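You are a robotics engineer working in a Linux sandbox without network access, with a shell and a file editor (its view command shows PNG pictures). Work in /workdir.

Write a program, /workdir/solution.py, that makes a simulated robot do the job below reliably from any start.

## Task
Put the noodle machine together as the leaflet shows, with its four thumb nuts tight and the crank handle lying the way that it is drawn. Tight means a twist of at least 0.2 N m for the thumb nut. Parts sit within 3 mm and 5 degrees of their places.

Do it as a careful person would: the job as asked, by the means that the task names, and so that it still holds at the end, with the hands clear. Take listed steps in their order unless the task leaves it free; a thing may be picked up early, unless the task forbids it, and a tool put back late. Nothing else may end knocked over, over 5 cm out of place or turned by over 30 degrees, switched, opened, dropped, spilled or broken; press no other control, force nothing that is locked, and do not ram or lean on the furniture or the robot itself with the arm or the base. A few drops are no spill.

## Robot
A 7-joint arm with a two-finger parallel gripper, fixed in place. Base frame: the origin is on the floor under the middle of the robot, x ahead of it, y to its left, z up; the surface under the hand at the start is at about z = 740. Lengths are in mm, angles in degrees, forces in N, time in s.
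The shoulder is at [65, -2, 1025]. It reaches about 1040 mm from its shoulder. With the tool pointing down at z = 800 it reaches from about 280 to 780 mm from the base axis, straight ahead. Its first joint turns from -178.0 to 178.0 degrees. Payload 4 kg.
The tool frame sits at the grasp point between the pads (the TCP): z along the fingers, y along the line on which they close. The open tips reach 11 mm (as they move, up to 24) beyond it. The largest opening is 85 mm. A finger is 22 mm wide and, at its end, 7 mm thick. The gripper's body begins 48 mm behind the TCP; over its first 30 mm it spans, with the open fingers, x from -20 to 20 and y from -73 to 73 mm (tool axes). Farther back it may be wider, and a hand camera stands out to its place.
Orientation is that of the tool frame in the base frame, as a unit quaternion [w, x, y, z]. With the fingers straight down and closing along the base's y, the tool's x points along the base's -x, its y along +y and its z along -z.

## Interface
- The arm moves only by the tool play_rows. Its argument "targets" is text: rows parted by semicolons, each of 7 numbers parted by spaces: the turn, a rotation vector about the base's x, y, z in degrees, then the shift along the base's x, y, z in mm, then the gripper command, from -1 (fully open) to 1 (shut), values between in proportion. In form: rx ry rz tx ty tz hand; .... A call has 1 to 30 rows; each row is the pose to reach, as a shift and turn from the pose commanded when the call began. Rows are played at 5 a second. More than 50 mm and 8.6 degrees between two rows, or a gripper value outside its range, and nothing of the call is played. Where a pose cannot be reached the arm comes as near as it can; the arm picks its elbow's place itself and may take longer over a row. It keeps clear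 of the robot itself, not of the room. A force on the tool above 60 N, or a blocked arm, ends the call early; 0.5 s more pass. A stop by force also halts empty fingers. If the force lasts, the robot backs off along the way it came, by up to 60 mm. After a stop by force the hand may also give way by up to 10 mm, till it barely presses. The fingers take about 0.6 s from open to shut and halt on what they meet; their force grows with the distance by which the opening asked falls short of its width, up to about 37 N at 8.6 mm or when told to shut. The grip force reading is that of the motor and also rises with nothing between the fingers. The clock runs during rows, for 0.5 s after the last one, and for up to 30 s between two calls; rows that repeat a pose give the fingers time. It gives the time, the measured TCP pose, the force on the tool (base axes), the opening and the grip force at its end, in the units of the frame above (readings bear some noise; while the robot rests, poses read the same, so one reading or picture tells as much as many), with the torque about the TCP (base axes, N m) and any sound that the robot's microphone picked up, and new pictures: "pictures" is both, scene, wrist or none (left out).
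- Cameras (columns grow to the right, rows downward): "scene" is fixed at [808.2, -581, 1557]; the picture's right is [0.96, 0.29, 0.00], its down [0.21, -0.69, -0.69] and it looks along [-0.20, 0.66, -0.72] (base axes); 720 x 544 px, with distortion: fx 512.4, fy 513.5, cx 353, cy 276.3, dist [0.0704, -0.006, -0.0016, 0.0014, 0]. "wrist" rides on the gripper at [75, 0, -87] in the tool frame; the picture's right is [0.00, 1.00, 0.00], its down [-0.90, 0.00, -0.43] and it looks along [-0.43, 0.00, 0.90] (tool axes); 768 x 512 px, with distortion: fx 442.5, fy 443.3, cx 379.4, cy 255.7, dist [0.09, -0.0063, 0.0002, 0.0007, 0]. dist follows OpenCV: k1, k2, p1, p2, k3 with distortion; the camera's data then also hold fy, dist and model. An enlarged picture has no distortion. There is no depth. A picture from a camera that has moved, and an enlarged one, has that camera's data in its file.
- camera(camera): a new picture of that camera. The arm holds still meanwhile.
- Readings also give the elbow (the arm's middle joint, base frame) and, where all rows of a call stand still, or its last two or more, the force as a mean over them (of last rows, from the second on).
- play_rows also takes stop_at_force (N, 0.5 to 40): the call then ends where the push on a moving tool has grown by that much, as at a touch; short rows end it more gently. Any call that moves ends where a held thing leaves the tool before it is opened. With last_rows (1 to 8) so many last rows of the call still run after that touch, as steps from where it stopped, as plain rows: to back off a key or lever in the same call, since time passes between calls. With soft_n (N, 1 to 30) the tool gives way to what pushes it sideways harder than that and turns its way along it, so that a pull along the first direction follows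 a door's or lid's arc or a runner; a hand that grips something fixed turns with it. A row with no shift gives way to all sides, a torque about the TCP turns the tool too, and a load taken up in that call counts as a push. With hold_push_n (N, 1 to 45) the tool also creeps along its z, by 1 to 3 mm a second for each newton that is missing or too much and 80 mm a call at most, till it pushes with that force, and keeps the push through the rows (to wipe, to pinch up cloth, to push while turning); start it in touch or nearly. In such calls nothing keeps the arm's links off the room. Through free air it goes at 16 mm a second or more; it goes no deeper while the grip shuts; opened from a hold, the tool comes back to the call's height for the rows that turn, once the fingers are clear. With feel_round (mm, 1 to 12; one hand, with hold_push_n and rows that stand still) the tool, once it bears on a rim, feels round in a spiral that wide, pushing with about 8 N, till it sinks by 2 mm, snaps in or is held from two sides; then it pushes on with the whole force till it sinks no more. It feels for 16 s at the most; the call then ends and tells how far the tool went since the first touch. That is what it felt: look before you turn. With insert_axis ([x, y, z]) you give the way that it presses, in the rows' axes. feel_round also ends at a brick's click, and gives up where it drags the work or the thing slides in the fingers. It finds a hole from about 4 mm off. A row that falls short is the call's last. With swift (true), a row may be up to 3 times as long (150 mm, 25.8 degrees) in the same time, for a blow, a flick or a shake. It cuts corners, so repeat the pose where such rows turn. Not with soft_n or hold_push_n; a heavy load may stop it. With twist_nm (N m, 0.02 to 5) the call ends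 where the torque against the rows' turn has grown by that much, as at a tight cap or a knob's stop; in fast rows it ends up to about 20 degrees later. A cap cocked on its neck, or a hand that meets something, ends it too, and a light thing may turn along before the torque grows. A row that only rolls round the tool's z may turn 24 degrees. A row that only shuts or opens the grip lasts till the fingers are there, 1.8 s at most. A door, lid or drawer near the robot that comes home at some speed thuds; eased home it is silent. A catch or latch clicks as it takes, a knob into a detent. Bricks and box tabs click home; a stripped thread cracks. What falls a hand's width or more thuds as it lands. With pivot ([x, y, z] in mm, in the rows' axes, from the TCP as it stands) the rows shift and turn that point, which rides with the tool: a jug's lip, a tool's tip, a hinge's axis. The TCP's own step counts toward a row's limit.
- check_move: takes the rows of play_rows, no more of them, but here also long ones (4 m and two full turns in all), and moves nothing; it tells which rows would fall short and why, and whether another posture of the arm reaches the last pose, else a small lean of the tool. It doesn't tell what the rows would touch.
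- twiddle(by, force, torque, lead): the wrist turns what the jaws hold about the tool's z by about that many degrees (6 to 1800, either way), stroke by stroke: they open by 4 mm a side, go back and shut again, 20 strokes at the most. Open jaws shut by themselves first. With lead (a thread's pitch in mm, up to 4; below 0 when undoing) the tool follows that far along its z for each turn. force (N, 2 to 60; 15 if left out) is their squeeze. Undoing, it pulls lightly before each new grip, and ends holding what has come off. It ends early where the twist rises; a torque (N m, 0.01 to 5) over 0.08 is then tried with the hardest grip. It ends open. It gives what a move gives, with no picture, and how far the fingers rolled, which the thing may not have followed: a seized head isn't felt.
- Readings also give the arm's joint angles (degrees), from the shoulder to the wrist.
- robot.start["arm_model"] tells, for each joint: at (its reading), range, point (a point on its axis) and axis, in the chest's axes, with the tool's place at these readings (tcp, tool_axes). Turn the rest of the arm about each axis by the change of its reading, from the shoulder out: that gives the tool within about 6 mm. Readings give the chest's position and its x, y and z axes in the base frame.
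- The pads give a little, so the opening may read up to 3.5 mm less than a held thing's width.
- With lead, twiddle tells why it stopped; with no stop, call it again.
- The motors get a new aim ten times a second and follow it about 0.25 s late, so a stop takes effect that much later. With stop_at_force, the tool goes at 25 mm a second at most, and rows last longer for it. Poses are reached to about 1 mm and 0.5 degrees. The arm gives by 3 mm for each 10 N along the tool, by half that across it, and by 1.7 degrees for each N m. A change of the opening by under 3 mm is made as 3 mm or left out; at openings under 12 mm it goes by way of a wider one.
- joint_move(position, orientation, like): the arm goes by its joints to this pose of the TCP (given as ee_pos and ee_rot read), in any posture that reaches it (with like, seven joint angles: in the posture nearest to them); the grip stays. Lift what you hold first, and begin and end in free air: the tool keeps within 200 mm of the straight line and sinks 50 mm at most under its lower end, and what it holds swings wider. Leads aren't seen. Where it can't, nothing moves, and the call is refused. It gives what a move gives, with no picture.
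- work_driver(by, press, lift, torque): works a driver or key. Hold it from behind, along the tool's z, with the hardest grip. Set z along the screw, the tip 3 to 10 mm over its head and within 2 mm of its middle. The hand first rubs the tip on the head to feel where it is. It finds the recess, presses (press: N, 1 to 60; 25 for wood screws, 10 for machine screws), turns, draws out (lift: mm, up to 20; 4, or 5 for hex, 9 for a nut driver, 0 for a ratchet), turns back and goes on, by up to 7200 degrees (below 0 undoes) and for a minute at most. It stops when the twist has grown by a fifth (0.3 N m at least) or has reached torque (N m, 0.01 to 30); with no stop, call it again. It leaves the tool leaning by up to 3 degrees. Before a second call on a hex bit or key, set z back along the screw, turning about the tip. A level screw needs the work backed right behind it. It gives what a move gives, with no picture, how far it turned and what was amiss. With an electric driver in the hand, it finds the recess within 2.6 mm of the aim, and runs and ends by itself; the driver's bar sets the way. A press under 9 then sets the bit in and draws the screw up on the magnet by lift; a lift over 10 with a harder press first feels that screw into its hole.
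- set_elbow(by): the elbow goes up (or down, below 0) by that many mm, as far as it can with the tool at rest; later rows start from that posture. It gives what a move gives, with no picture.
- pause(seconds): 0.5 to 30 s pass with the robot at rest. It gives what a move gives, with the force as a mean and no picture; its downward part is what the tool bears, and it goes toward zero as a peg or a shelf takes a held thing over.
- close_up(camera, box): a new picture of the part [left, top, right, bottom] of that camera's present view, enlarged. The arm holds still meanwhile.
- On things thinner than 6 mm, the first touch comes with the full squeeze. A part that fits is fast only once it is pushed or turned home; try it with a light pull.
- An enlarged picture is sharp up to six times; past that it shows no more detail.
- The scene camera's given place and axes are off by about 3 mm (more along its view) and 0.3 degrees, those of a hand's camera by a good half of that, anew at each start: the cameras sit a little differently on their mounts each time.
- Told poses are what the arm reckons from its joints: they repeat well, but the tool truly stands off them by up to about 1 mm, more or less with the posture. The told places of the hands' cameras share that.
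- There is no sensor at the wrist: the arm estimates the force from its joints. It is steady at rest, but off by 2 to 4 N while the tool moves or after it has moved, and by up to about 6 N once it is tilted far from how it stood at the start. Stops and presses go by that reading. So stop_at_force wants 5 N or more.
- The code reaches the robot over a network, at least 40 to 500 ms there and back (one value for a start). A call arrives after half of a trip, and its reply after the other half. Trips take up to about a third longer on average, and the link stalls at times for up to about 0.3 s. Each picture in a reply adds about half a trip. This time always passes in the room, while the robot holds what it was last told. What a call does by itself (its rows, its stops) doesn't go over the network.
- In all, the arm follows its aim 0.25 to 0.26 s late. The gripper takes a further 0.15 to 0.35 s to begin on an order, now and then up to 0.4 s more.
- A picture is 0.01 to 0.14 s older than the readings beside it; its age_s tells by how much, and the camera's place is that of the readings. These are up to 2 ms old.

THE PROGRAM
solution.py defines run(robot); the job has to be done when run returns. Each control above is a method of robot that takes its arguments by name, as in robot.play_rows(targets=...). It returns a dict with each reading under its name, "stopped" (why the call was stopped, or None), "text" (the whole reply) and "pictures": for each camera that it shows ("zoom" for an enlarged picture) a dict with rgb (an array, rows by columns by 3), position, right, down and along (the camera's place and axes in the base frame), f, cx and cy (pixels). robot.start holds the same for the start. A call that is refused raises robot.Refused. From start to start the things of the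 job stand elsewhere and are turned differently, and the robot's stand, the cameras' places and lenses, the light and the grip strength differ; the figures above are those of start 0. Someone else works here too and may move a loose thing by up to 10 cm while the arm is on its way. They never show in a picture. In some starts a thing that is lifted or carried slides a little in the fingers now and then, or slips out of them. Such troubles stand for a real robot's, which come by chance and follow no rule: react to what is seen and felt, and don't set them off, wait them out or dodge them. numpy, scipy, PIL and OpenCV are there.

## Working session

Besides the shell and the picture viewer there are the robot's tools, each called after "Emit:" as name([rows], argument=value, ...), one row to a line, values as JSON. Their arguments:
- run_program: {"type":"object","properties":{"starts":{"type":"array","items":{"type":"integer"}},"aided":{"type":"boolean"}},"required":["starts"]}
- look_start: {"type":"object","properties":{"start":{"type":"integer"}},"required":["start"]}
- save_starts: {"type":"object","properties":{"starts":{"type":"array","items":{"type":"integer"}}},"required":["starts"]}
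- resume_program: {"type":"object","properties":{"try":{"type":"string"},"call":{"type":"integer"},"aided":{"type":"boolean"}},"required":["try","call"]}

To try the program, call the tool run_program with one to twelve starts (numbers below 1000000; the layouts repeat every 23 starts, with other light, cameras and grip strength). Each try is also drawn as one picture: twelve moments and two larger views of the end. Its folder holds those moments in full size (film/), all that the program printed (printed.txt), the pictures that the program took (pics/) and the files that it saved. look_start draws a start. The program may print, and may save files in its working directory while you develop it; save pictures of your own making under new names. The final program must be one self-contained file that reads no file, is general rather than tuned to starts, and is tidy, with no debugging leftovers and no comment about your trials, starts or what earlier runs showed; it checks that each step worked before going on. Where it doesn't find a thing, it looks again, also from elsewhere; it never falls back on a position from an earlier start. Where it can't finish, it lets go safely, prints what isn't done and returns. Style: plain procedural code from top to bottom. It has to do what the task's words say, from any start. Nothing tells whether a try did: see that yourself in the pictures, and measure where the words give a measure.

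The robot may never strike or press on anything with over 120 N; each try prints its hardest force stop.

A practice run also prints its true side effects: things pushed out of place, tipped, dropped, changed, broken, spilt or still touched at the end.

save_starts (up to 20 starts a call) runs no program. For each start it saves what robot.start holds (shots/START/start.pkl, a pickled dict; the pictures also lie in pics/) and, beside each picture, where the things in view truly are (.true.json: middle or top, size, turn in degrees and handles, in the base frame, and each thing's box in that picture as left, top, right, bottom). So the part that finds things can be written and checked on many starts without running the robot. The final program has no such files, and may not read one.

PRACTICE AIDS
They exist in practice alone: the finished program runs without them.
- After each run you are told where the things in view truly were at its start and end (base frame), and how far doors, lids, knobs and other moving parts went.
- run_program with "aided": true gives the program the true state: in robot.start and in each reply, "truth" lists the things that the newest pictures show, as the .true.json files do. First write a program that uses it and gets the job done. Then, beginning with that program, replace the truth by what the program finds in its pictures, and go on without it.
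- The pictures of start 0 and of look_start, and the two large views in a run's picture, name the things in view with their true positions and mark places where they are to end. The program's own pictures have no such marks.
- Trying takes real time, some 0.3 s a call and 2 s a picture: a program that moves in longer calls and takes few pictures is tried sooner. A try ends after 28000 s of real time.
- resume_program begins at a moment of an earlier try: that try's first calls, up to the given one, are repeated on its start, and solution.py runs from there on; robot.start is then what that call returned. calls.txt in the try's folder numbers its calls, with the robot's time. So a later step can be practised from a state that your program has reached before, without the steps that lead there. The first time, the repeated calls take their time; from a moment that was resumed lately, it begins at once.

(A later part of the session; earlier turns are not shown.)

```bash
cd /workdir; cat src/a_geometry.py src/b_parts.py src/c_vision.py
```

```text
import itertools
import re

import cv2
import numpy as np
from scipy import fft
from scipy.optimize import least_squares
from scipy.sparse import csr_matrix
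from scipy.sparse.csgraph import dijkstra
from scipy.spatial import ConvexHull
from scipy.spatial.transform import Rotation

# ---------------------------------------------------------------- poses and solids


def turn(vector):
    """Rotation matrix of a rotation vector in degrees."""
    return cv2.Rodrigues(np.radians(np.asarray(vector, float)))[0]


def turn_of(matrix):
    return Rotation.from_matrix(matrix[:3, :3]).as_rotvec(degrees=True)


def pose(x=0.0, y=0.0, z=0.0, yaw=0.0, pitch=0.0, roll=0.0):
    T = np.eye(4)
    T[:3, :3] = turn([0, 0, yaw]) @ turn([0, pitch, 0]) @ turn([roll, 0, 0])
    T[:3, 3] = x, y, z
    return T


def inverse(T):
    return np.linalg.inv(T)


def apply(T, points):
    return np.asarray(points, float) @ T[:3, :3].T + T[:3, 3]


def shifted(T, vector):
    out = T.copy()
    out[:3, 3] += vector
    return out


def nudge(step):
    """Pose of a small step: three shifts and a rotation vector."""
    T = np.eye(4)
    T[:3, :3] = turn(step[3:])
    T[:3, 3] = step[:3]
    return T


def step_of(T):
    return np.r_[T[:3, 3], turn_of(T)]


def heading(T, axis=0):
    return np.degrees(np.arctan2(T[1, axis], T[0, axis]))


def wrap(angle, period=360.0):
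    return (angle + period / 2) % period - period / 2


def box(x0, x1, y0, y1, z0, z1):
    return np.array(list(itertools.product((x0, x1), (y0, y1), (z0, z1))), float)


def slab(x0, x1, outline):
    """A convex (y, z) outline drawn out along x."""
    return np.array([(x, y, z) for x in (x0, x1) for y, z in outline], float)


def lathe(profile, x=0.0, y=0.0, sides=32):
    """A convex (radius, z) profile turned about an upright axis."""
    angles = np.arange(sides) * 2 * np.pi / sides
    grow = 1 / np.cos(np.pi / sides) ** 0.75
    return np.array([(x + grow * r * np.cos(a), y + grow * r * np.sin(a), z) for r, z in profile for a in angles])


def along_x(points, y=0.0, z=0.0):
    return points[:, [2, 0, 1]] + [0, y, z]


def mirrored(solids, axis):
    flip = np.ones(3)
    flip[axis] = -1
    return solids + [s * flip for s in solids]


def depth_in(shape, points):
    """How far each point lies inside the shape; below zero it is outside."""
    height = points @ shape['planes'][:, :3].T + shape['planes'][:, 3]
    return -np.maximum.reduceat(height, shape['first'], axis=1).min(axis=1)


def hull_shape(solids):
    planes = []
    for solid in solids:
        equations = ConvexHull(solid).equations
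        planes.append(equations[np.unique(equations.round(3) + 0.0, axis=0, return_index=True)[1]])
    corners = np.vstack(solids)
    middle = (corners.min(0) + corners.max(0)) / 2
    return {'solids': solids, 'planes': np.vstack(planes), 'first': np.cumsum([0] + [len(p) for p in planes[:-1]]),
            'low': corners.min(0), 'high': corners.max(0), 'middle': middle,
            'radius': np.linalg.norm(corners - middle, axis=1).max()}


def make_shape(solids, marks=(), spacing=2.0):
    """A union of convex solids, with points along its edges and along the closed lines marked on it."""
    shape = hull_shape(solids)
    lines, offset = [], 0
    for solid in solids:
        hull = ConvexHull(solid)
        for i, (corners, others) in enumerate(zip(hull.simplices, hull.neighbors)):
            for k, j in enumerate(others):
                n1, n2 = hull.equations[i, :3], hull.equations[j, :3]
                if j > i and n1 @ n2 < 0.9999:
                    lines.append((*(np.delete(corners, k) + offset), n1, n2, 0 if n1 @ n2 > 0.96 else 1))
        offset += len(solid)
    for mark in marks:
        lines += [(offset + k, offset + (k + 1) % len(mark), np.zeros(3), np.zeros(3), 2) for k in range(len(mark))]
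        offset += len(mark)
    corners = np.vstack(list(solids) + list(marks))
    rows = []
    for a, b, n1, n2, kind in lines:
        length = np.linalg.norm(corners[b] - corners[a])
        count = max(1, int(round(length / spacing)))
        rows += [(a, b, (k + 0.5) / count, *n1, *n2, kind, length / count) for k in range(count)]
    rows = np.array(rows)
    a, b = corners[rows[:, 0].astype(int)], corners[rows[:, 1].astype(int)]
    points = a + rows[:, 2:3] * (b - a)
    tangent = (b - a) / np.linalg.norm(b - a, axis=1)[:, None]
    side = np.cross(tangent, rows[:, 3:6])
    buried = sum(depth_in(shape, points + 0.2 * (np.cos(t) * rows[:, 3:6] + np.sin(t) * side)) > 0
                 for t in np.radians(np.arange(5, 360, 10)))
    kind = rows[:, 9]
    keep = (kind == 2) | (kind == 0) & (buried <= 18) | (kind == 1) & (abs(buried - 18) > 0) & (buried < 34)
    shape.update(points=points[keep], tangent=tangent[keep], n1=rows[keep, 3:6], n2=rows[keep, 6:9],
                 sharp=kind[keep] > 0, length=rows[keep, 10], source=rows[keep, :3])
    return shape


def blocked(shape, T, points, eye):
    """Which points the shape, standing at T, hides from the eye."""
    back = inverse(T)
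    points, eye = apply(back, points), apply(back, eye)
    rays = eye - points
    reach = np.linalg.norm(rays, axis=1)
    rays /= reach[:, None]
    near = np.linalg.norm(np.cross(shape['middle'] - points, rays), axis=1) < shape['radius']
    out = np.zeros(len(points), bool)
    if near.any():
        planes = shape['planes'].astype(np.float32)
        height = points[near].astype(np.float32) @ planes[:, :3].T + planes[:, 3] + 0.08
        slope = rays[near].astype(np.float32) @ planes[:, :3].T
        slope[slope == 0] = 1e-9
        cross = -height / slope
        enter = np.maximum.reduceat(np.where(slope < 0, cross, 0), shape['first'], axis=1)
        leave = np.minimum.reduceat(np.where(slope > 0, cross, np.inf), shape['first'], axis=1)
        out[near] = ((leave > np.maximum(enter, 0) + 0.05) & (enter < reach[near, None])).any(axis=1)
    return out


def skin(solid, spacing):
    """Points spread over the surface of a convex solid."""
    points = []
    for a, b, c in solid[ConvexHull(solid).simplices]:
        count = int(max(np.linalg.norm(b - a), np.linalg.norm(c - a), np.linalg.norm(c - b)) / spacing) + 1
        u, v = np.mgrid[:count + 1, :count + 1].reshape(2, -1, 1) / count
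        points.append((a + u * (b - a) + v * (c - a))[(u + v)[:, 0] < 1.0001])
    points = np.vstack([solid] + points)
    return np.vstack([solid, points[np.unique(np.floor(points / spacing), axis=0, return_index=True)[1]]])


def skin_of(shape):
    if 'skin' not in shape:
        shape['skin'] = np.vstack([skin(solid, 5) for solid in shape['solids']])
    return shape['skin']


def clearance(points, things, enough=25.0):
    """The least distance from the points to the things, up to enough."""
    least = enough
    for shape, T in things:
        local = apply(inverse(T), points)
        local = local[((local > shape['low'] - least) & (local < shape['high'] + least)).all(1)]
        if len(local):
            least = min(least, -depth_in(shape, local).max())
    return least


def relief(things, grid, floor):
    """How high the things stand over each (x, y) of a grid."""
    heights = np.full(grid.shape[:2], floor, np.float32)
    for shape, T in things:
        corners = apply(T, np.vstack(shape['solids']))[:, :2]
        near = ((grid >= corners.min(0)) & (grid <= corners.max(0))).all(-1)
        planes = shape['planes'] @ inverse(T)
        slope = np.where(abs(planes[:, 2]) < 1e-9, 1e-9, planes[:, 2])
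        cross = -(grid[near] @ planes[:, :2].T + planes[:, 3]) / slope
        top = np.minimum.reduceat(np.where(slope > 0, cross, np.inf), shape['first'], axis=1)
        bottom = np.maximum.reduceat(np.where(slope < 0, cross, -np.inf), shape['first'], axis=1)
        heights[near] = np.maximum(heights[near], np.where(top > bottom, top, floor).max(1, initial=floor))
    return heights


def resting_height(heights, points, cell, margin, stride):
    """At what height the points, lowered as one, meet the relief; for every stride-th cell but those of the margin."""
    order = np.argsort(points[:, 2])
    cells, first = np.unique(np.rint(points[order, :2] / cell).astype(int), axis=0, return_index=True)
    rows, columns = heights.shape
    out = np.full(heights[margin:-margin:stride, margin:-margin:stride].shape, -np.inf, np.float32)
    for (x, y), z in zip(cells, points[order[first], 2]):
        np.maximum(out, heights[margin + y:rows - margin + y:stride, margin + x:columns - margin + x:stride] - z, out=out)
    return out


# ---------------------------------------------------------------- the parts, each standing on z = 0

TABLE = 740.0
STUDS = [(x, y) for x in (-75, 75) for y in (-24.5, 24.5)]
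SOCKET = (128, 0, 58)
SOCKET_END = np.array([0, 0, 9.0])
CRADLE_NOTCHES = [('smooth roller', -92.9, 23.8), ('smooth roller', -22.9, 23.8),
                  ('ribbed roller', 40.9, 21.8), ('ribbed roller', 96.9, 21.8)]
# The leaflet's steps: each part with its place in the frame's axes.
STEPS = ([('catcher', (0, -79.5, 14)), ('ribbed roller', (0, -83, 48)), ('ribbed roller', (0, -57, 48))]
         + [('bearing block', (x, 0, 32)) for x in (-75, 75)] + [('smooth roller', (0, 0, 58))]
         + [('bearing block', (x, 0, 71)) for x in (-75, 75)] + [('smooth roller', (0, 0, 97))]
         + [('clamp bar', (x, 0, 111)) for x in (-75, 75)] + [('thumb nut', (x, y, 121)) for x, y in STUDS]
         + [('finger guard', (0, -100, 74)), ('feed chute', (0, 72, 70)), ('crank handle', (128, 0, 49))])
PARTS = {name for name, _ in STEPS}


def ring(radius, x, y, z):
    return lathe([(radius, z)], x, y, 20)


def frame_shape():
    """The origin lies under the smooth rollers, x runs along them to the gearbox, y to the chute."""
    wall = [box(69, 81, -112, 105, 14, 32), box(69, 81, -112, -12.5, 32, 44), box(69, 81, 12.5, 105, 32, 70),
            slab(69, 81, [(-112, 44), (-87.4, 44), (-87.4, 70), (-89.1, 74), (-112, 74)]),
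            slab(69, 81, [(-78.6, 44), (-61.4, 44), (-61.4, 70), (-63.1, 74), (-76.9, 74), (-78.6, 70)]),
            slab(69, 81, [(-52.6, 44), (-12.5, 44), (-12.5, 74), (-50.9, 74), (-52.6, 70)]),
            box(69, 81, -36, -12.5, 74, 107), box(69, 81, 12.5, 36, 70, 107)]
    wall += mirrored([np.vstack([box(69, 81, 12.5, 36, 107, 107), box(70.7, 79.3, 14.2, 36, 111, 111)])[::2],
                      lathe([(3, 111), (3, 131), (2, 133)], 75, 24.5, 24)], 1)
    wall += [lathe([(3, z), (3, z + 8), (1.3, z + 12)], 75, y, 24) for y, z in ((-100, 74), (72, 70))]
    rest = [box(-99.5, 134.5, -129.3, 107.3, 0, 13.5), box(101.3, 128, -19.8, 19.8, 13.5, 75.8),
            box(-69, 69, -127.7, -123.9, 13.5, 19), box(-69, 69, -35.1, -31.3, 13.5, 19)]
    marks = [along_x(ring(r, 0, 0, SOCKET[0] + 0.2), 0, SOCKET[2]) for r in (6.5, 10.5)]
    return make_shape(mirrored(wall, 0) + rest, marks, 3.0)


def block_shape():
    horn = slab(-10.8, 10.8, [(6.4, 20), (12, 20), (12, 39), (8.4, 39), (6.4, 35)])
    flange = np.array([(x, y, z) for y in (12, 17) for x, z in ((10.8, 0), (10.8, 39), (6.8, 39), (6.8, 3), (8.3, 0))])
    return make_shape(mirrored([horn] + mirrored([flange], 0), 1) + [box(-10.8, 10.8, -12, 12, 0, 20)], (), 1.2)


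def catcher_shape():
    rims = mirrored([box(64.4, 66.9, -42.9, 42.9, 2.5, 14)], 0) + mirrored([box(-64.4, 64.4, 40.4, 42.9, 2.5, 14)], 1)
    return make_shape([box(-66.9, 66.9, -42.9, 42.9, 0, 2.5), box(-19.7, 19.7, -43, -38.3, 14, 35.6)] + rims)


def crank_shape():
    """The origin lies where the square shaft leaves the hub."""
    shaft = np.vstack([box(-23, 0.2, -3.9, 3.9, 5.1, 12.9), box(-25.5, -25.5, -2.5, 2.5, 6.5, 11.5)[:4]])
    handle = along_x(lathe([(7, 15), (9, 19), (9, 66), (7, 70)]), -65, 9)
    return make_shape([shaft, box(0.2, 16.8, -8.75, 8.75, 0.6, 17.4), box(8.15, 14.85, -72.5, -8.75, 2.6, 15.4), handle], (), 1.5)


def roller_shape(*profiles):
    """The origin lies on the axis, midway between the bearings."""
    return make_shape([along_x(lathe(profile, sides=24)) for profile in profiles])


def cradle_shape():
    posts = [(-118.6, -99.5), (-86.3, -29.5), (-16.3, 36.3), (45.5, 92.4), (101.6, 118.6)]
    rail = [box(70, 79.8, -118.6, 118.6, 0, 18)] + [box(70, 79.8, a, b, 18, 26.3) for a, b in posts]
    return make_shape(mirrored(rail, 0) + [box(-70, 70, y - 6.3, y + 6.3, 0, 3.7) for y in (-58, 69)], (), 3.0)


def leaflet_shape():
    """The origin lies in the middle of the board's foot; the board leans back along y."""
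    lean = pose(roll=60)
    panels = [(-201.5 + 80.7 * k, -122 + 80.7 * k, 8 + 88 * row, 94.5 + 88 * row) for k in range(5) for row in (1, 2)]
    panels += [(-201.5, -122, 8, 94.5), (-121, 39.5, 8, 94.5), (40.5, 201, 8, 94.5)]
    marks = [apply(lean, [(a, c, 0.2), (b, c, 0.2), (b, d, 0.2), (a, d, 0.2)]) for a, b, c, d in panels]
    return make_shape([slab(-210, 210, [(0, 0), (148.5, 257.2), (150, 256), (3, 0)])], marks, 10.0)


SHAPES = {
    'leaflet': leaflet_shape(),
    'frame': frame_shape(),
    'cradle': cradle_shape(),
    'catcher': catcher_shape(),
    'ribbed roller': roller_shape([(4, -85.5), (4, 85.5)], [(5, -67.8), (7, -66.2), (7, 66.2), (5, 67.8)], [(10, -53), (10, 53)],
                                  *[[(12, side * x), (12, side * (x + 3))] for side in (-1, 1) for x in range(3, 54, 6)]),
    'smooth roller': roller_shape([(5.9, -89.5), (5.9, 98.1)], [(6, -63.4), (9.4, -60.6), (9.4, 60.6), (6, 63.4)],
                                  [(18.85, -53.4), (18.85, 53.4)], [(20, 88), (20, 95.6)]),
    'bearing block': block_shape(),
    'clamp bar': make_shape([box(-9.9, 9.9, -35.9, 35.9, 0, 9.9)], [ring(3.75, 0, y, z) for y in (-24.5, 24.5) for z in (0, 9.9)], 1.2),
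    'thumb nut': make_shape([lathe([(12.55, 3.8), (12.55, 14.9)]), lathe([(8, 0), (8, 3.8)])], [ring(3.0, 0, 0, 14.9), ring(4.2, 0, 0, 0)], 1.2),
    'finger guard': make_shape([box(-83.9, 83.9, -20.9, 20.9, 0, 3.1), lathe([(7.5, 3.1), (7.5, 18)]),
                                lathe([(7.5, 18), (8.8, 19.5), (8.8, 21), (7, 23.8)])], [ring(3.7, x, 0, 3.1) for x in (-75, 75)]),
    'feed chute': make_shape([box(-84.2, 84.2, -31.8, 31.8, 0, 3)] + mirrored([box(52.2, 55.7, -31.8, 31.8, 3, 24)], 0),
                             [ring(3.7, x, 0, 3) for x in (-75, 75)]),
    'crank handle': crank_shape(),
}

TOPPLED = {'thumb nut': [pose(pitch=90), pose(pitch=180)], 'clamp bar': [pose(pitch=90)],
           'bearing block': [pose(pitch=90), pose(roll=90), pose(pitch=180)]}
RESTS = {name: [shifted(R, [0, 0, -apply(R, np.vstack(shape['solids']))[:, 2].min()]) for R in [pose()] + TOPPLED.get(name, [])]
         for name, shape in SHAPES.items()}


# ---------------------------------------------------------------- the hand, in the tool frame

WRIST_CAMERA = pose(75, 0, -87) @ pose(pitch=-25.43) @ pose(yaw=90)
HANDS = {}


def tip_length(width):
    """How far the finger tips reach beyond the grasp point at this opening."""
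    return 11 + 0.96 * (np.sqrt(57.15 ** 2 - (width / 2 - 4.9) ** 2) - 43.04)


def hand_shape(width):
    width = int(round(np.clip(width, 0, 85)))
    if width not in HANDS:
        y, z = width / 2, tip_length(width)
        fingers = mirrored([box(-11, 11, y, y + 7, z - 37.5, z), box(-9, 9, y + 7, y + 13.5, z - 40, z - 4),
                            slab(-14, 14, [(y + 1, z - 38), (y + 14, z - 36), (y + 32, z - 43), (y + 34, z - 52), (y + 1, z - 52)]),
                            slab(-20, 20, [(y, z - 43), (y + 13, z - 40), (20, -90), (7, -82)]),
                            slab(-12, 12, [(y + 20, z - 48), (y + 33, z - 48), (68, -60 - 0.45 * width), (30, -95)])], 1)
        body = [box(-20, 20, -20, 20, -80, -50), lathe([(30, -68), (38, -85), (38, -180)], sides=12),
                apply(WRIST_CAMERA, box(-14, 14, -14, 14, -30, -2)), box(30, 79, -46, 46, -175, -120),
                box(-57, -33, -18, 18, -122, -84), lathe([(46, -180), (46, -350)], sides=12)]
        HANDS[width] = hull_shape(fingers)
        HANDS[width]['skin'] = np.vstack([skin(s, 3.5) for s in fingers + body[:1]] + [skin(s, 7) for s in body[1:5]]
                                         + [skin(body[5], 18)])
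    return HANDS[width]


# ---------------------------------------------------------------- fitting shapes to pictures


def make_view(picture):
    """A picture with its camera's pose, its lens and its colour gradients."""
    T = np.eye(4)
    T[:3, :3] = Rotation.from_matrix(np.column_stack([picture[k] for k in ('right', 'down', 'along')])).as_matrix()
    T[:3, 3] = picture['position']
    smooth = cv2.GaussianBlur(picture['rgb'].astype(np.float32), (0, 0), 0.8)
    toned = 16 * np.sqrt(smooth + 12)
    gx = cv2.Sobel(toned, cv2.CV_32F, 1, 0, scale=0.125)
    gy = cv2.Sobel(toned, cv2.CV_32F, 0, 1, scale=0.125)
    tensor = np.dstack([(gx * gx).mean(2), (gx * gy).mean(2), (gy * gy).mean(2)])
    grain = float(np.sqrt(np.percentile(tensor[..., 0] + tensor[..., 2], 30)))
    return {'told': T, 'T': T, 'rgb': smooth, 'tensor': tensor, 'grain': max(grain, 0.25), 'hand': [],
            'lens': (picture['f'], picture.get('fy', picture['f']), picture['cx'], picture['cy']),
            'dist': np.array(picture.get('dist', np.zeros(5)), float)}


def project(view, points):
    local = (points - view['T'][:3, 3]) @ view['T'][:3, :3]
    depth = np.maximum(local[..., 2], 1.0)
    x, y = np.clip(local[..., 0] / depth, -1.5, 1.5), np.clip(local[..., 1] / depth, -1.5, 1.5)
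    k, (fx, fy, cx, cy) = view['dist'], view['lens']
    r2 = x * x + y * y
    gain = 1 + k[0] * r2 + k[1] * r2 * r2
    return np.stack([cx + fx * (x * gain + 2 * k[2] * x * y + k[3] * (r2 + 2 * x * x)),
                     cy + fy * (y * gain + k[2] * (r2 + 2 * y * y) + 2 * k[3] * x * y)], -1)


def on_plane(view, pixels, z):
    fx, fy, cx, cy = view['lens']
    lens = np.array([[fx, 0, cx], [0, fy, cy], [0, 0, 1]])
    flat = cv2.undistortPoints(np.asarray(pixels, float).reshape(-1, 1, 2), lens, view['dist'])[:, 0]
    rays = np.c_[flat, np.ones(len(flat))] @ view['T'][:3, :3].T
    return view['T'][:3, 3] + rays * ((z - view['T'][2, 3]) / np.minimum(rays[:, 2], -1e-3))[:, None]


def in_picture(view, pixels, margin=4):
    rows, columns = view['rgb'].shape[:2]
    return ((pixels > margin) & (pixels < [columns - 1 - margin, rows - 1 - margin])).all(-1)


def read(image, pixels, how=cv2.INTER_LINEAR):
    pixels = pixels.astype(np.float32)
    return cv2.remap(image, pixels[..., 0], pixels[..., 1], how, borderMode=cv2.BORDER_REPLICATE)


def visible_edges(shape, T, view, others=()):
    """Indices of the shape's edge points that the view shows."""
    eye = view['T'][:3, 3]
    sight = apply(inverse(T), eye) - shape['points']
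    outline = (shape['n1'] * sight).sum(1) * (shape['n2'] * sight).sum(1) < 0
    across = np.linalg.norm(np.cross(shape['tangent'], sight), axis=1) > 0.25 * np.linalg.norm(sight, axis=1)
    points = apply(T, shape['points'])
    index = np.flatnonzero((shape['sharp'] | outline) & across & in_picture(view, project(view, points)))
    for blocker, place in [(shape, T), *view['hand'], *others]:
        index = index[~blocked(blocker, place, points[index], eye)]
    return index


def edge_profiles(shape, T, view, index, span):
    """Edge strength across each projected edge point, in steps of half a pixel."""
    points = apply(T, shape['points'][index])
    pixels = project(view, points)
    run = project(view, points + 0.1 * shape['tangent'][index] @ T[:3, :3].T) - pixels
    scale = np.linalg.norm(run, axis=1)
    run /= scale[:, None]
    normal = run[:, ::-1] * [1, -1]
    offsets = np.arange(-2 * span, 2 * span + 1) / 2
    line = pixels[:, None] + offsets[:, None] * normal[:, None]
    tensor = sum(read(view['tensor'], line + k * run[:, None], cv2.INTER_CUBIC) for k in (-1, 0, 1)) / 3
    nx, ny = normal[:, :1], normal[:, 1:]
    over = tensor[..., 0] * nx * nx + 2 * tensor[..., 1] * nx * ny + tensor[..., 2] * ny * ny
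    lengthwise = tensor[..., 0] + tensor[..., 2] - over
    strength = np.sqrt(np.maximum(over, 0))
    pure = np.maximum(strength - 1.5 * np.sqrt(np.maximum(lengthwise, 0)) - view['grain'], 0)
    before, here, after = strength[:, :-2], strength[:, 1:-1], strength[:, 2:]
    peak = (here > before) & (here >= after) & in_picture(view, line[:, 1:-1], 2)
    where = offsets[1:-1] + 0.25 * (before - after) / np.minimum(before + after - 2 * here, -1e-6) * peak
    worth = peak * pure[:, 1:-1] / (pure[:, 1:-1] + 1.0 + 2 * view['grain'])
    weight = np.minimum(1.0, 10 * scale * shape['length'][index] / 4)
    return {'points': points, 'pixels': pixels, 'normal': normal, 'where': where, 'worth': worth, 'weight': weight,
            'slack': np.clip(view['lens'][0] / np.linalg.norm(points - view['T'][:3, 3], axis=1) / 2.2, 1, 2)}


def nearest_edges(profile, width):
    """The best edge near each point: its offset in pixels and how much it counts."""
    merit = profile['worth'] * np.exp(-0.5 * (profile['where'] / (width * profile['slack'][:, None])) ** 2)
    best = merit.argmax(1)[:, None]
    return np.take_along_axis(profile['where'], best, 1)[:, 0], np.take_along_axis(merit, best, 1)[:, 0]


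def sensitivity(view, profile, pivot):
    """Pixels across each edge for each mm and degree that the shape moves in the pivot's axes."""
    local = apply(inverse(pivot), profile['points'])
    moved = [project(view, apply(pivot @ nudge(0.02 * step), local)) for step in np.eye(6)]
    return np.column_stack([((m - profile['pixels']) * profile['normal']).sum(1) / 0.02 for m in moved])


def coarse_step(shape, T, views, indices, pivot, reach):
    """The step within the given reach (mm and degrees in the pivot's axes) that lays most edges on edges."""
    free = np.flatnonzero(reach)
    slopes = [sensitivity(v, edge_profiles(shape, T, v, i, 2), pivot)[:, free] for v, i in zip(views, indices)]
    typical = np.percentile(abs(np.vstack(slopes)), 80, axis=0) * reach[free]
    pitch = max(1.2, (np.prod(2 * typical + 1) / 6000) ** (1 / len(free)))
    axes = [np.linspace(-r, r, 2 * int(np.ceil(t / pitch)) + 1) for r, t in zip(reach[free], typical)]
    grid = np.stack(np.meshgrid(*axes), -1).reshape(-1, len(free)).astype(np.float32)
    score = np.zeros(len(grid))
    for view, index, slope in zip(views, indices, slopes):
        pick = np.linspace(0, len(index) - 1, min(len(index), 500)).astype(int)
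        span = int(min(90, (abs(slope) @ reach[free]).max())) + 3
        profile = edge_profiles(shape, T, view, index[pick], span)
        near = profile['worth'].astype(np.float32)
        for k in range(1, int(3 * pitch) + 1):
            fade = profile['worth'] * np.exp(-0.5 * (k / (1.5 * pitch)) ** 2)
            near[:, k:] = np.maximum(near[:, k:], fade[:, :-k])
            near[:, :-k] = np.maximum(near[:, :-k], fade[:, k:])
        near = (near - 0.5 * near.mean(1, keepdims=True)) * profile['weight'][:, None]
        column = np.clip(np.rint(2 * grid @ slope[pick].T.astype(np.float32)).astype(int) + 2 * span - 1, 0, 4 * span - 2)
        score += near[np.arange(len(pick)), column].sum(1)
    step = np.zeros(6)
    step[free] = grid[np.argmax(score * (1 - 0.03 * ((grid / reach[free]) ** 2).sum(1)))]
    return step


def refine(shape, local, views, pivot, step, spread, others):
    """Draw the shape's edges onto the nearest edges in the views, ever more narrowly."""
    stiffness = np.diag(1 / np.square(spread, dtype=float))
    for stage, width in enumerate((2.5, 1.8, 1.3, 1.0, 0.8, 0.8)):
        now = pivot @ nudge(step)
        if stage in (0, 2):
            indices = [visible_edges(shape, now @ local, view, others) for view in views]
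        matrix, vector, found, total = stiffness.copy(), -stiffness @ step, 0.0, 5.0
        for view, index in zip(views, indices):
            if len(index) > 5:
                profile = edge_profiles(shape, now @ local, view, index, int(4.5 * width) + 1)
                offset, merit = nearest_edges(profile, width)
                slope = sensitivity(view, profile, now)
                weight = merit * profile['weight'] / profile['slack'] ** 2
                matrix += slope.T @ (slope * weight[:, None])
                vector += slope.T @ (offset * weight)
                found += merit @ profile['weight']
                total += profile['weight'].sum()
        step = step + np.linalg.solve(matrix, vector)
    return pivot @ nudge(step) @ local, found / total


def fit(shape, T, views, spread, reach=None, pivot=None, others=()):
    """Fit the shape's pose to the views. Returns it with the share of its edges that lie on edges.

    spread says how far each of the six motions may go, and reach how far to search, both in the pivot's axes.
    """
    pivot = T if pivot is None else pivot
    seen = [(view, visible_edges(shape, T, view, others)) for view in views]
    views, indices = [v for v, i in seen if len(i) > 5], [i for v, i in seen if len(i) > 5]
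    best = refine(shape, inverse(pivot) @ T, views, pivot, np.zeros(6), spread, others)
    if views and reach is not None:
        step = coarse_step(shape, T, views, indices, pivot, np.array(reach, float))
        if abs(step - step_of(inverse(pivot) @ best[0] @ inverse(T) @ pivot)).max() > 0.6:
            other = refine(shape, inverse(pivot) @ T, views, pivot, step, spread, others)
            if other[1] > 1.05 * best[1]:
                return other
    return best
```

```bash
cd /workdir; cat src/c_wsearch.py src/d_arm.py src/h_job.py src/z_dev.py
```

```text
# ---------------------------------------------------------------- searching the table

CELL = 2.0
ON_TABLE = [5, 5, 0.1, 0.02, 0.02, 5]
YAW_PERIOD = {'thumb nut': 1, 'bearing block': 180, 'clamp bar': 180, 'finger guard': 180, 'feed chute': 180,
              'ribbed roller': 180}


def edge_directions(view):
    if 'directions' not in view:
        strength = np.sqrt(view['tensor'][..., 0] + view['tensor'][..., 2]) + 1e-6
        worth = np.maximum(strength - view['grain'], 0)
        worth /= worth + 1.0 + 2 * view['grain']
        view['directions'] = view['tensor'] * (worth / strength ** 2)[..., None]
    return view['directions']


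def edge_map(views, grid, z, blockers):
    """The views' edges laid on a level plane, each as a complex number: its strength at twice its direction."""
    total, count = np.zeros(grid.shape[:2], np.complex64), np.zeros(grid.shape[:2], np.float32)
    coarse = np.dstack([grid[2::5, 2::5], np.full(grid[2::5, 2::5].shape[:2], z)])
    for view in views:
        pixels = project(view, coarse).astype(np.float32)
        shown = in_picture(view, pixels)
        for shape, T in view['hand'] + blockers:
            shown[shown] = ~blocked(shape, T, coarse[shown], view['T'][:3, 3])
        if not shown.any():
            continue
        by_row, by_column = np.gradient(pixels, axis=(0, 1))
        scale = np.median(np.linalg.norm(by_column[shown], axis=1)) / 5
        pixels, a, b, shown = (cv2.resize(m.astype(np.float32), grid.shape[1::-1]) for m in (pixels, by_column, by_row, shown))
        xx, xy, yy = np.moveaxis(read(cv2.GaussianBlur(edge_directions(view), (0, 0), 0.5 * scale), pixels), 2, 0)
        aa, ab, bb = (xx * p[..., 0] * q[..., 0] + xy * (p[..., 0] * q[..., 1] + p[..., 1] * q[..., 0]) + yy * p[..., 1] * q[..., 1]
                      for p, q in ((a, a), (a, b), (b, b)))
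        weight = (shown > 0.9) * min(scale, 2.0)
        total += weight * (xx + yy) * (aa - bb + 2j * ab) / (aa + bb + 1e-9)
        count += weight
    return total / np.maximum(count + 0.5, 2)


def search_area(views, middle, reach, blockers=()):
    ticks = CELL * np.arange(-10 * np.ceil(reach / CELL / 10), 10 * np.ceil(reach / CELL / 10))
    return {'views': views, 'grid': np.dstack(np.meshgrid(middle[0] + ticks, middle[1] + ticks)), 'blockers': list(blockers), 'maps': {}}


def template(shape, rest):
    """The nearly level edges that show from above: their points, the ways they face, and their weights."""
    points, tangent = apply(rest, shape['points']), shape['tangent'] @ rest[:3, :3].T
    up1, up2 = shape['n1'] @ rest[2, :3], shape['n2'] @ rest[2, :3]
    shown = np.where(shape['sharp'], (np.maximum(up1, up2) > 0.5) | (abs(shape['n1']).sum(1) == 0), up1 * up2 <= 0)
    shown &= (abs(tangent[:, 2]) < 0.55) & ~blocked(shape, rest, points, np.array([0, 0, 5000.0]))
    weight, facing = shape['length'][shown], np.arctan2(tangent[shown, 0], -tangent[shown, 1])
    weight = weight / np.sqrt((np.cos(2 * (facing - facing[:, None])) > 0) @ weight)
    return points[shown], facing, weight / weight.sum()


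def yaws_of(name, rest, points, coarseness):
    period = YAW_PERIOD.get(name, 360) if abs(rest[2, 2]) > 0.999 else 360
    step = coarseness * np.clip(200 / np.hypot(*points[:, :2].T).max(), 2, 10)
    return np.linspace(0, period, int(period / step) or 1, endpoint=False)


def candidates(name, rest, search, count):
    """Likely poses of a part that rests on the table in the given way: the peaks of its edges' match."""
    points, facing, weight = template(SHAPES[name], rest)
    levels = TABLE + 4 * np.round(points[:, 2] / 4 - 0.01) + 0.5
    grid, maps, size = search['grid'], search['maps'], len(search['grid'])
    layers = [z for z in np.unique(levels) if weight[levels == z].sum() > 0.04]
    for z in layers:
        if z not in maps:
            maps[z] = fft.fft2(edge_map(search['views'], grid, z, search['blockers']))
    yaws = yaws_of(name, rest, points, 1.0)
    if name == 'leaflet':
        yaws = yaws[abs(wrap(yaws + 90 - np.degrees(np.arctan2(*grid[size // 2, size // 2, ::-1])))) < 65]
    best, best_yaw = np.full((size, size), -1.0), np.zeros((size, size))
    for yaw in yaws:
        cells = np.rint(points @ turn([0, 0, yaw])[:2].T / CELL).astype(int) % size
        spectrum = 0
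        for z in layers:
            kernel, on = np.zeros((size, size), np.complex64), levels == z
            np.add.at(kernel, (cells[on, 1], cells[on, 0]), weight[on] * np.exp(2j * (facing[on] + np.radians(yaw))))
            spectrum = spectrum + maps[z] * fft.fft2(kernel).conj()
        match = fft.ifft2(spectrum).real
        best_yaw[match > best] = yaw
        best = np.maximum(best, match)
    apart = 41 if name == 'leaflet' else 7
    rows, columns = np.nonzero(best == cv2.dilate(best, np.ones((apart, apart), np.uint8)))
    order = np.argsort(-best[rows, columns])[:count]
    return [pose(*grid[r, c], TABLE, best_yaw[r, c]) @ rest for r, c in zip(rows[order], columns[order])]


def unexplained(view, things):
    """The view without the edges that the known things account for."""
    mask = np.ones(view['rgb'].shape[:2], np.uint8)
    for shape, T in things:
        if shape['radius'] > 120:
            for pixel in project(view, apply(T, shape['points'][visible_edges(shape, T, view)])):
                cv2.circle(mask, (int(round(pixel[0])), int(round(pixel[1]))), 2, 0, -1)
        elif in_picture(view, project(view, apply(T, shape['middle'])), -150):
            for solid in shape['solids']:
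                cv2.fillConvexPoly(mask, cv2.convexHull(np.rint(project(view, apply(T, solid))).astype(np.int32)), 0)
    return dict(view, directions=edge_directions(view) * (0.25 + 0.75 * mask[..., None]).astype(np.float32))


def slants(name):
    """The ways in which a part may lie on or against other things."""
    out = []
    for rest in RESTS[name]:
        rest = shifted(rest, -apply(rest, SHAPES[name]['middle']))
        half = apply(rest, np.vstack(SHAPES[name]['solids'])).max(0)
        out += [pose(pitch=k * min(20, 600 / half[0])) @ rest for k in ((0, 1, -1, 2, -2, 3, -3) if half[0] > 80 else (0, 1, -1, 2, -2))]
        if 'roller' not in name:
            out += [pose(roll=k * min(20, 600 / half[1])) @ rest for k in (1, -1, 2, -2)]
    return out


def heap_candidates(name, views, things, middle, reach, count):
    """Likely poses of a part that has fallen among the things: each slant is lowered onto them everywhere and matched."""
    shape = SHAPES[name]
    margin = int(shape['radius'] / CELL) + 3
    grid = search_area(views, middle, reach + CELL * margin)['grid']
    heights = relief(things, grid, TABLE)
    views = [unexplained(view, things) for view in views]
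    levels = TABLE + 4 * np.arange(int((min(heights.max(), TABLE + 110) - TABLE + 50) / 4))
    volume = np.zeros((len(levels) + 1, 8) + heights.shape, np.float32)
    for layer, z in zip(volume, levels):
        edges = edge_map(views, grid, z, [])
        layer[:] = [cv2.GaussianBlur((edges * np.exp(-2j * np.pi * k / 8)).real, (0, 0), 0.7) for k in range(8)]
    places = np.arange(heights.size).reshape(heights.shape)[margin:-margin:2, margin:-margin:2].ravel()
    found = []
    for slant in slants(name):
        points, facing, weight = template(shape, slant)
        pick = np.searchsorted(np.cumsum(weight), (np.arange(90) + 0.5) / 90)
        belly = apply(slant, skin_of(shape))
        belly = belly[np.argsort(belly[:, 2])]
        belly = belly[np.unique(np.floor(belly[:, :2] / max(4, shape['radius'] / 12)), axis=0, return_index=True)[1]]
        for yaw in yaws_of(name, slant, points, 1.4):
            z = resting_height(heights, belly @ turn([0, 0, yaw]).T, CELL, margin, 2).ravel()
            cells = np.rint(points[pick] @ turn([0, 0, yaw])[:2].T / CELL).astype(int)
            way = np.rint((facing[pick] + np.radians(yaw)) * 8 / np.pi).astype(int) % 8
            layers = np.clip(np.rint((np.arange(300)[:, None] + points[pick, 2]) / 4).astype(int), 0, len(levels))
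            offsets = (8 * layers + way) * heights.size + cells[:, 1] * len(grid) + cells[:, 0]
            match = volume.ravel()[offsets[np.clip(z - TABLE, 0, 299).astype(int)] + places[:, None]].mean(1)
            best = np.argmax(match)
            found.append((match[best], pose(*grid.reshape(-1, 2)[places[best]], z[best], yaw) @ slant))
    chosen = []
    for _, T in sorted(found, key=lambda match: -match[0]):
        if len(chosen) < count and sum(np.linalg.norm(apply(T, shape['middle']) - apply(U, shape['middle'])) < 15 for U in chosen) < 4:
            chosen.append(T)
    return chosen


# ---------------------------------------------------------------- the arm

STATE = {}
UPPER_ARM, FOREARM, WRIST_TO_TCP = 420.8, 314.4, 309.5
FULL_STRETCH = 723.0
WRIST_BEND = 110.0
DOWN = pose(roll=180)


class Trouble(Exception):
    """A step did not work."""


def take_reading(reply):
    w, x, y, z = reply['ee_rot']
    tool = np.eye(4)
    tool[:3, :3] = Rotation.from_quat([x, y, z, w]).as_matrix()
    tool[:3, 3] = reply['ee_pos']
    STATE.update(reply=reply, tool=tool, width=reply['grip_width'])
    return reply


def wrist_from_shoulder(T):
    return T[:3, 3] - WRIST_TO_TCP * T[:3, 2] - STATE['shoulder']


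def joints_for(T):
    """Joint angles for a tool pose with the elbow straight up; None where the arm is too short or too long."""
    wrist = wrist_from_shoulder(T)
    span = np.linalg.norm(wrist)
    if not 260 < span <= FULL_STRETCH + 0.5 or np.hypot(*wrist[:2]) < 170:
        return None
    azimuth = np.degrees(np.arctan2(wrist[1], wrist[0]))
    elbow = 180 - np.degrees(np.arccos((UPPER_ARM ** 2 + FOREARM ** 2 - span ** 2) / (2 * UPPER_ARM * FOREARM)))
    raised = np.arccos((UPPER_ARM ** 2 + span ** 2 - FOREARM ** 2) / (2 * UPPER_ARM * span))
    shoulder = np.degrees(np.arccos(wrist[2] / span) - raised)
    M = (pose(yaw=azimuth, pitch=shoulder + elbow).T @ T @ pose(yaw=180))[:3, :3]
    side = 1 if M[0, 2] >= 0 else -1
    bend = side * np.degrees(np.arccos(np.clip(M[2, 2], -1, 1)))
    roll = -np.degrees(np.arctan2(side * M[1, 2], side * M[0, 2]))
    twist = -np.degrees(np.arctan2(side * M[2, 1], -side * M[2, 0]))
    return np.array([azimuth, shoulder, 0, elbow, roll, bend, twist])


def strain(T):
    """How awkward a pose is for the arm."""
    q = joints_for(T)
    if q is None or abs(q[5]) > WRIST_BEND or abs(q[6]) > 166:
        return np.inf
    return (max(0, abs(q[6]) - 110) / 40) ** 2 + (max(0, 25 - q[5]) / 10) ** 2 + (max(0, 42 - q[3]) / 14) ** 2


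def to_polar(T, twist_near):
    """A tool pose as azimuth, radius, height, lean (two numbers) and twist, seen from the arm's first axis."""
    offset = T[:3, 3] - STATE['shoulder']
    azimuth = np.degrees(np.arctan2(offset[1], offset[0]))
    R = turn([0, 0, -azimuth]) @ T[:3, :3]
    axis = np.cross([0, 0, -1], R[:, 2])
    lean = axis * np.degrees(np.arctan2(np.linalg.norm(axis), -R[2, 2])) / max(np.linalg.norm(axis), 1e-9)
    twist = twist_near + wrap(heading(turn(-lean) @ R) - twist_near)
    return np.array([azimuth, np.hypot(*offset[:2]), T[2, 3], lean[0], lean[1], twist])


def from_polar(polar):
    azimuth, radius, height, lean_x, lean_y, twist = polar
    base = pose(*STATE['shoulder'][:2], 0, azimuth) @ pose(radius, 0, height)
    return base @ nudge([0, 0, 0, lean_x, lean_y, 0]) @ pose(yaw=twist) @ DOWN


def within_reach(T):
    """The pose, drawn toward the robot as far as the arm's length asks, and leaning outward as far as the wrist asks."""
    for lean in range(0, 40, 2):
        U = from_polar(to_polar(T, 0) - [0, 0, 0, 0, lean, 0])
        wrist = wrist_from_shoulder(U)
        radius = np.hypot(*wrist[:2])
        excess = radius - np.sqrt(max(FULL_STRETCH ** 2 - wrist[2] ** 2, 1.0))
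        U = shifted(U, [*(-max(excess, 0) * wrist[:2] / radius), 0])
        q = joints_for(U)
        if q is None or q[5] < WRIST_BEND + 2:
            break
    return U


def grip_command(width):
    return float(np.clip(1 - 2 * width / 85.0, -1, 1))


def between(A, B, share):
    T = shifted(A, share * (B[:3, 3] - A[:3, 3]))
    T[:3, :3] = turn(share * turn_of(B[:3, :3] @ A[:3, :3].T)) @ A[:3, :3]
    return T


def play(rows, **options):
    """Play tool poses as rows, in calls of up to thirty rows and under half a turn, until a call is stopped."""
    base, lines = STATE['tool'], []
    for number, T in enumerate(rows, 1):
        turned = turn_of(T[:3, :3] @ base[:3, :3].T)
        lines.append(' '.join('%.3f' % value for value in (*turned, *(T[:3, 3] - base[:3, 3]), STATE['grip'])))
        if number == len(rows) or len(lines) == 30 or np.linalg.norm(turned) > 140:
            if take_reading(STATE['robot'].play_rows(targets='; '.join(lines), **options))['stopped']:
                break
            base, lines = T, []
    return STATE['reply']


def follow(path, pace=44.0, **options):
    """Go through the poses at up to pace mm a row, gently at both ends."""
    path = [STATE['tool']] + list(path)
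    legs = [max(np.linalg.norm(B[:3, 3] - A[:3, 3]) / pace, np.linalg.norm(turn_of(B @ inverse(A))) / 8.0, 1e-6)
            for A, B in zip(path, path[1:])]
    marks = np.r_[0, np.cumsum(legs)]
    steps = np.ones(int(np.ceil(marks[-1])) + (2 if marks[-1] > 1 else 0))
    if len(steps) > 2:
        steps[[0, -1]] = 0.4
    places = np.interp(np.cumsum(steps) / steps.sum() * marks[-1], marks, np.arange(len(path)))
    rows = [between(path[min(int(p), len(legs) - 1)], path[min(int(p) + 1, len(legs))], p - min(int(p), len(legs) - 1)) for p in places]
    return play(rows, **options)


def pose_error(T):
    return np.linalg.norm(T[:3, 3] - STATE['tool'][:3, 3]), np.linalg.norm(turn_of(T @ inverse(STATE['tool'])))


def settle(T, distance=0.25, angle=0.15):
    """Trim the tool onto a pose that it nearly has."""
    for _ in range(3):
        off, turned = pose_error(T)
        if off < distance and turned < angle:
            return
        follow([T])


def set_opening(width):
    STATE['grip'] = grip_command(width)
    return play([STATE['tool']] * 2)


def polar_ends(goal):
    """The tool's pose and the goal, each with the twist that the last joint has there."""
    q = joints_for(within_reach(goal))
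    return to_polar(STATE['tool'], STATE['reply']['joint angles'][6]), to_polar(goal, 0 if q is None else q[6])


def route(goal, height, inward):
    """Poses that go up to the height, round the robot, and down to the goal."""
    a, b = polar_ends(goal)
    top_a, top_b = a.copy(), b.copy()
    top_a[2], top_b[2] = max(a[2], height), max(b[2], height)
    path = []
    for p, r, bulge in ((a, top_a, 0), (top_a, top_b, inward), (top_b, b, 0)):
        count = int(np.max(abs(r - p) / [2.0, 20, 20, 5, 5, 8]) + bulge / 10) + 1
        for share in np.arange(1, count + 1) / count:
            path.append(within_reach(from_polar(p + share * (r - p) - [0, bulge * np.sin(np.pi * share), 0, 0, 0, 0])))
    return path[:-1] + [goal]


# ---------------------------------------------------------------- the job


def get_acquainted(scene):
    """Survey the table; after trouble, begin anew."""
    for _ in range(3):
        try:
            survey(scene)
            return True
        except Exception as trouble:
            print('survey: %s' % trouble)
            note('TROUBLE', repr(trouble), 't=%.0f' % STATE['reply']['time'], '' if isinstance(trouble, Trouble) else __import__('traceback').format_exc())
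    return False


def do_step(name, place):
    """Go on until the place is filled; after each trouble, first see how things stand."""
    unsettled = False
    for _ in range(20):
        try:
            if unsettled:
                recover()
                unsettled = False
            make_room()
            fit_part(name, place)
            if filled(place):
                return True
        except Exception as trouble:
            print('%s: %s' % (name, trouble))
            note('TROUBLE', repr(trouble), 't=%.0f' % STATE['reply']['time'], '' if isinstance(trouble, Trouble) else __import__('traceback').format_exc())
            unsettled = True
    return False


def stand_clear():
    """Set down whatever is still in the fingers, and take the hand away."""
    if STATE['held'] is not None:
        try:
            put_aside()
        except Exception:
            follow([shifted(STATE['tool'], [0, 0, TABLE - STATE['tool'][2, 3]])], 5.0, stop_at_force=7.0)
            set_opening(release_width(STATE['width']))
            STATE['held'] = None
    raise_hand(80)


def run(robot):
    STATE.update(robot=robot, grip=-1.0, held=None, shoulder=np.array(robot.start['chest position']) + [60, 0, 0])
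    take_reading(robot.start)
    steps = list(STEPS)
    if get_acquainted(make_view(robot.start['pictures']['scene'])):
        checkpoint(0)
        while steps and do_step(*steps[0]):
            steps.pop(0)
            checkpoint(len(STEPS) - len(steps))
    stand_clear()
    print('Not done: ' + ', '.join(name for name, _ in steps) if steps else 'The noodle machine is put together.')


def note(*words):
    print(*words, file=open('log.txt', 'a'))


def note_truth(reply):
    STATE['looks'] = STATE.get('looks', 0) + 1
    note('  look', STATE['looks'], 't=%.1f' % STATE['reply']['time'])
    last = STATE.setdefault('truth', {})
    if reply.get('truth'):
        import json
        print(json.dumps({'look': STATE['looks'], 'truth': reply['truth'], 'known': [(t['name'], t['lost'], None if t['T'] is None else np.round(t['T'], 4).tolist()) for t in THINGS],
                          'held': STATE['held'] and (STATE['held']['name'], np.round(STATE['tool'] @ STATE['in hand'], 4).tolist()), 'width': STATE['width']}, default=lambda o: np.asarray(o).tolist()), file=open('truth.jsonl', 'a'))


def checkpoint(number):
    import pickle
    things = [dict(t, shape=None, askew=[], on=None if t['on'] is None else t['on']['name']) for t in THINGS]
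    pickle.dump((things, {k: v for k, v in STATE.items() if k not in ('robot', 'reply', 'held', 'marks')}, STATE['reply']['time']), open('state%02d.pkl' % number, 'wb'))
```

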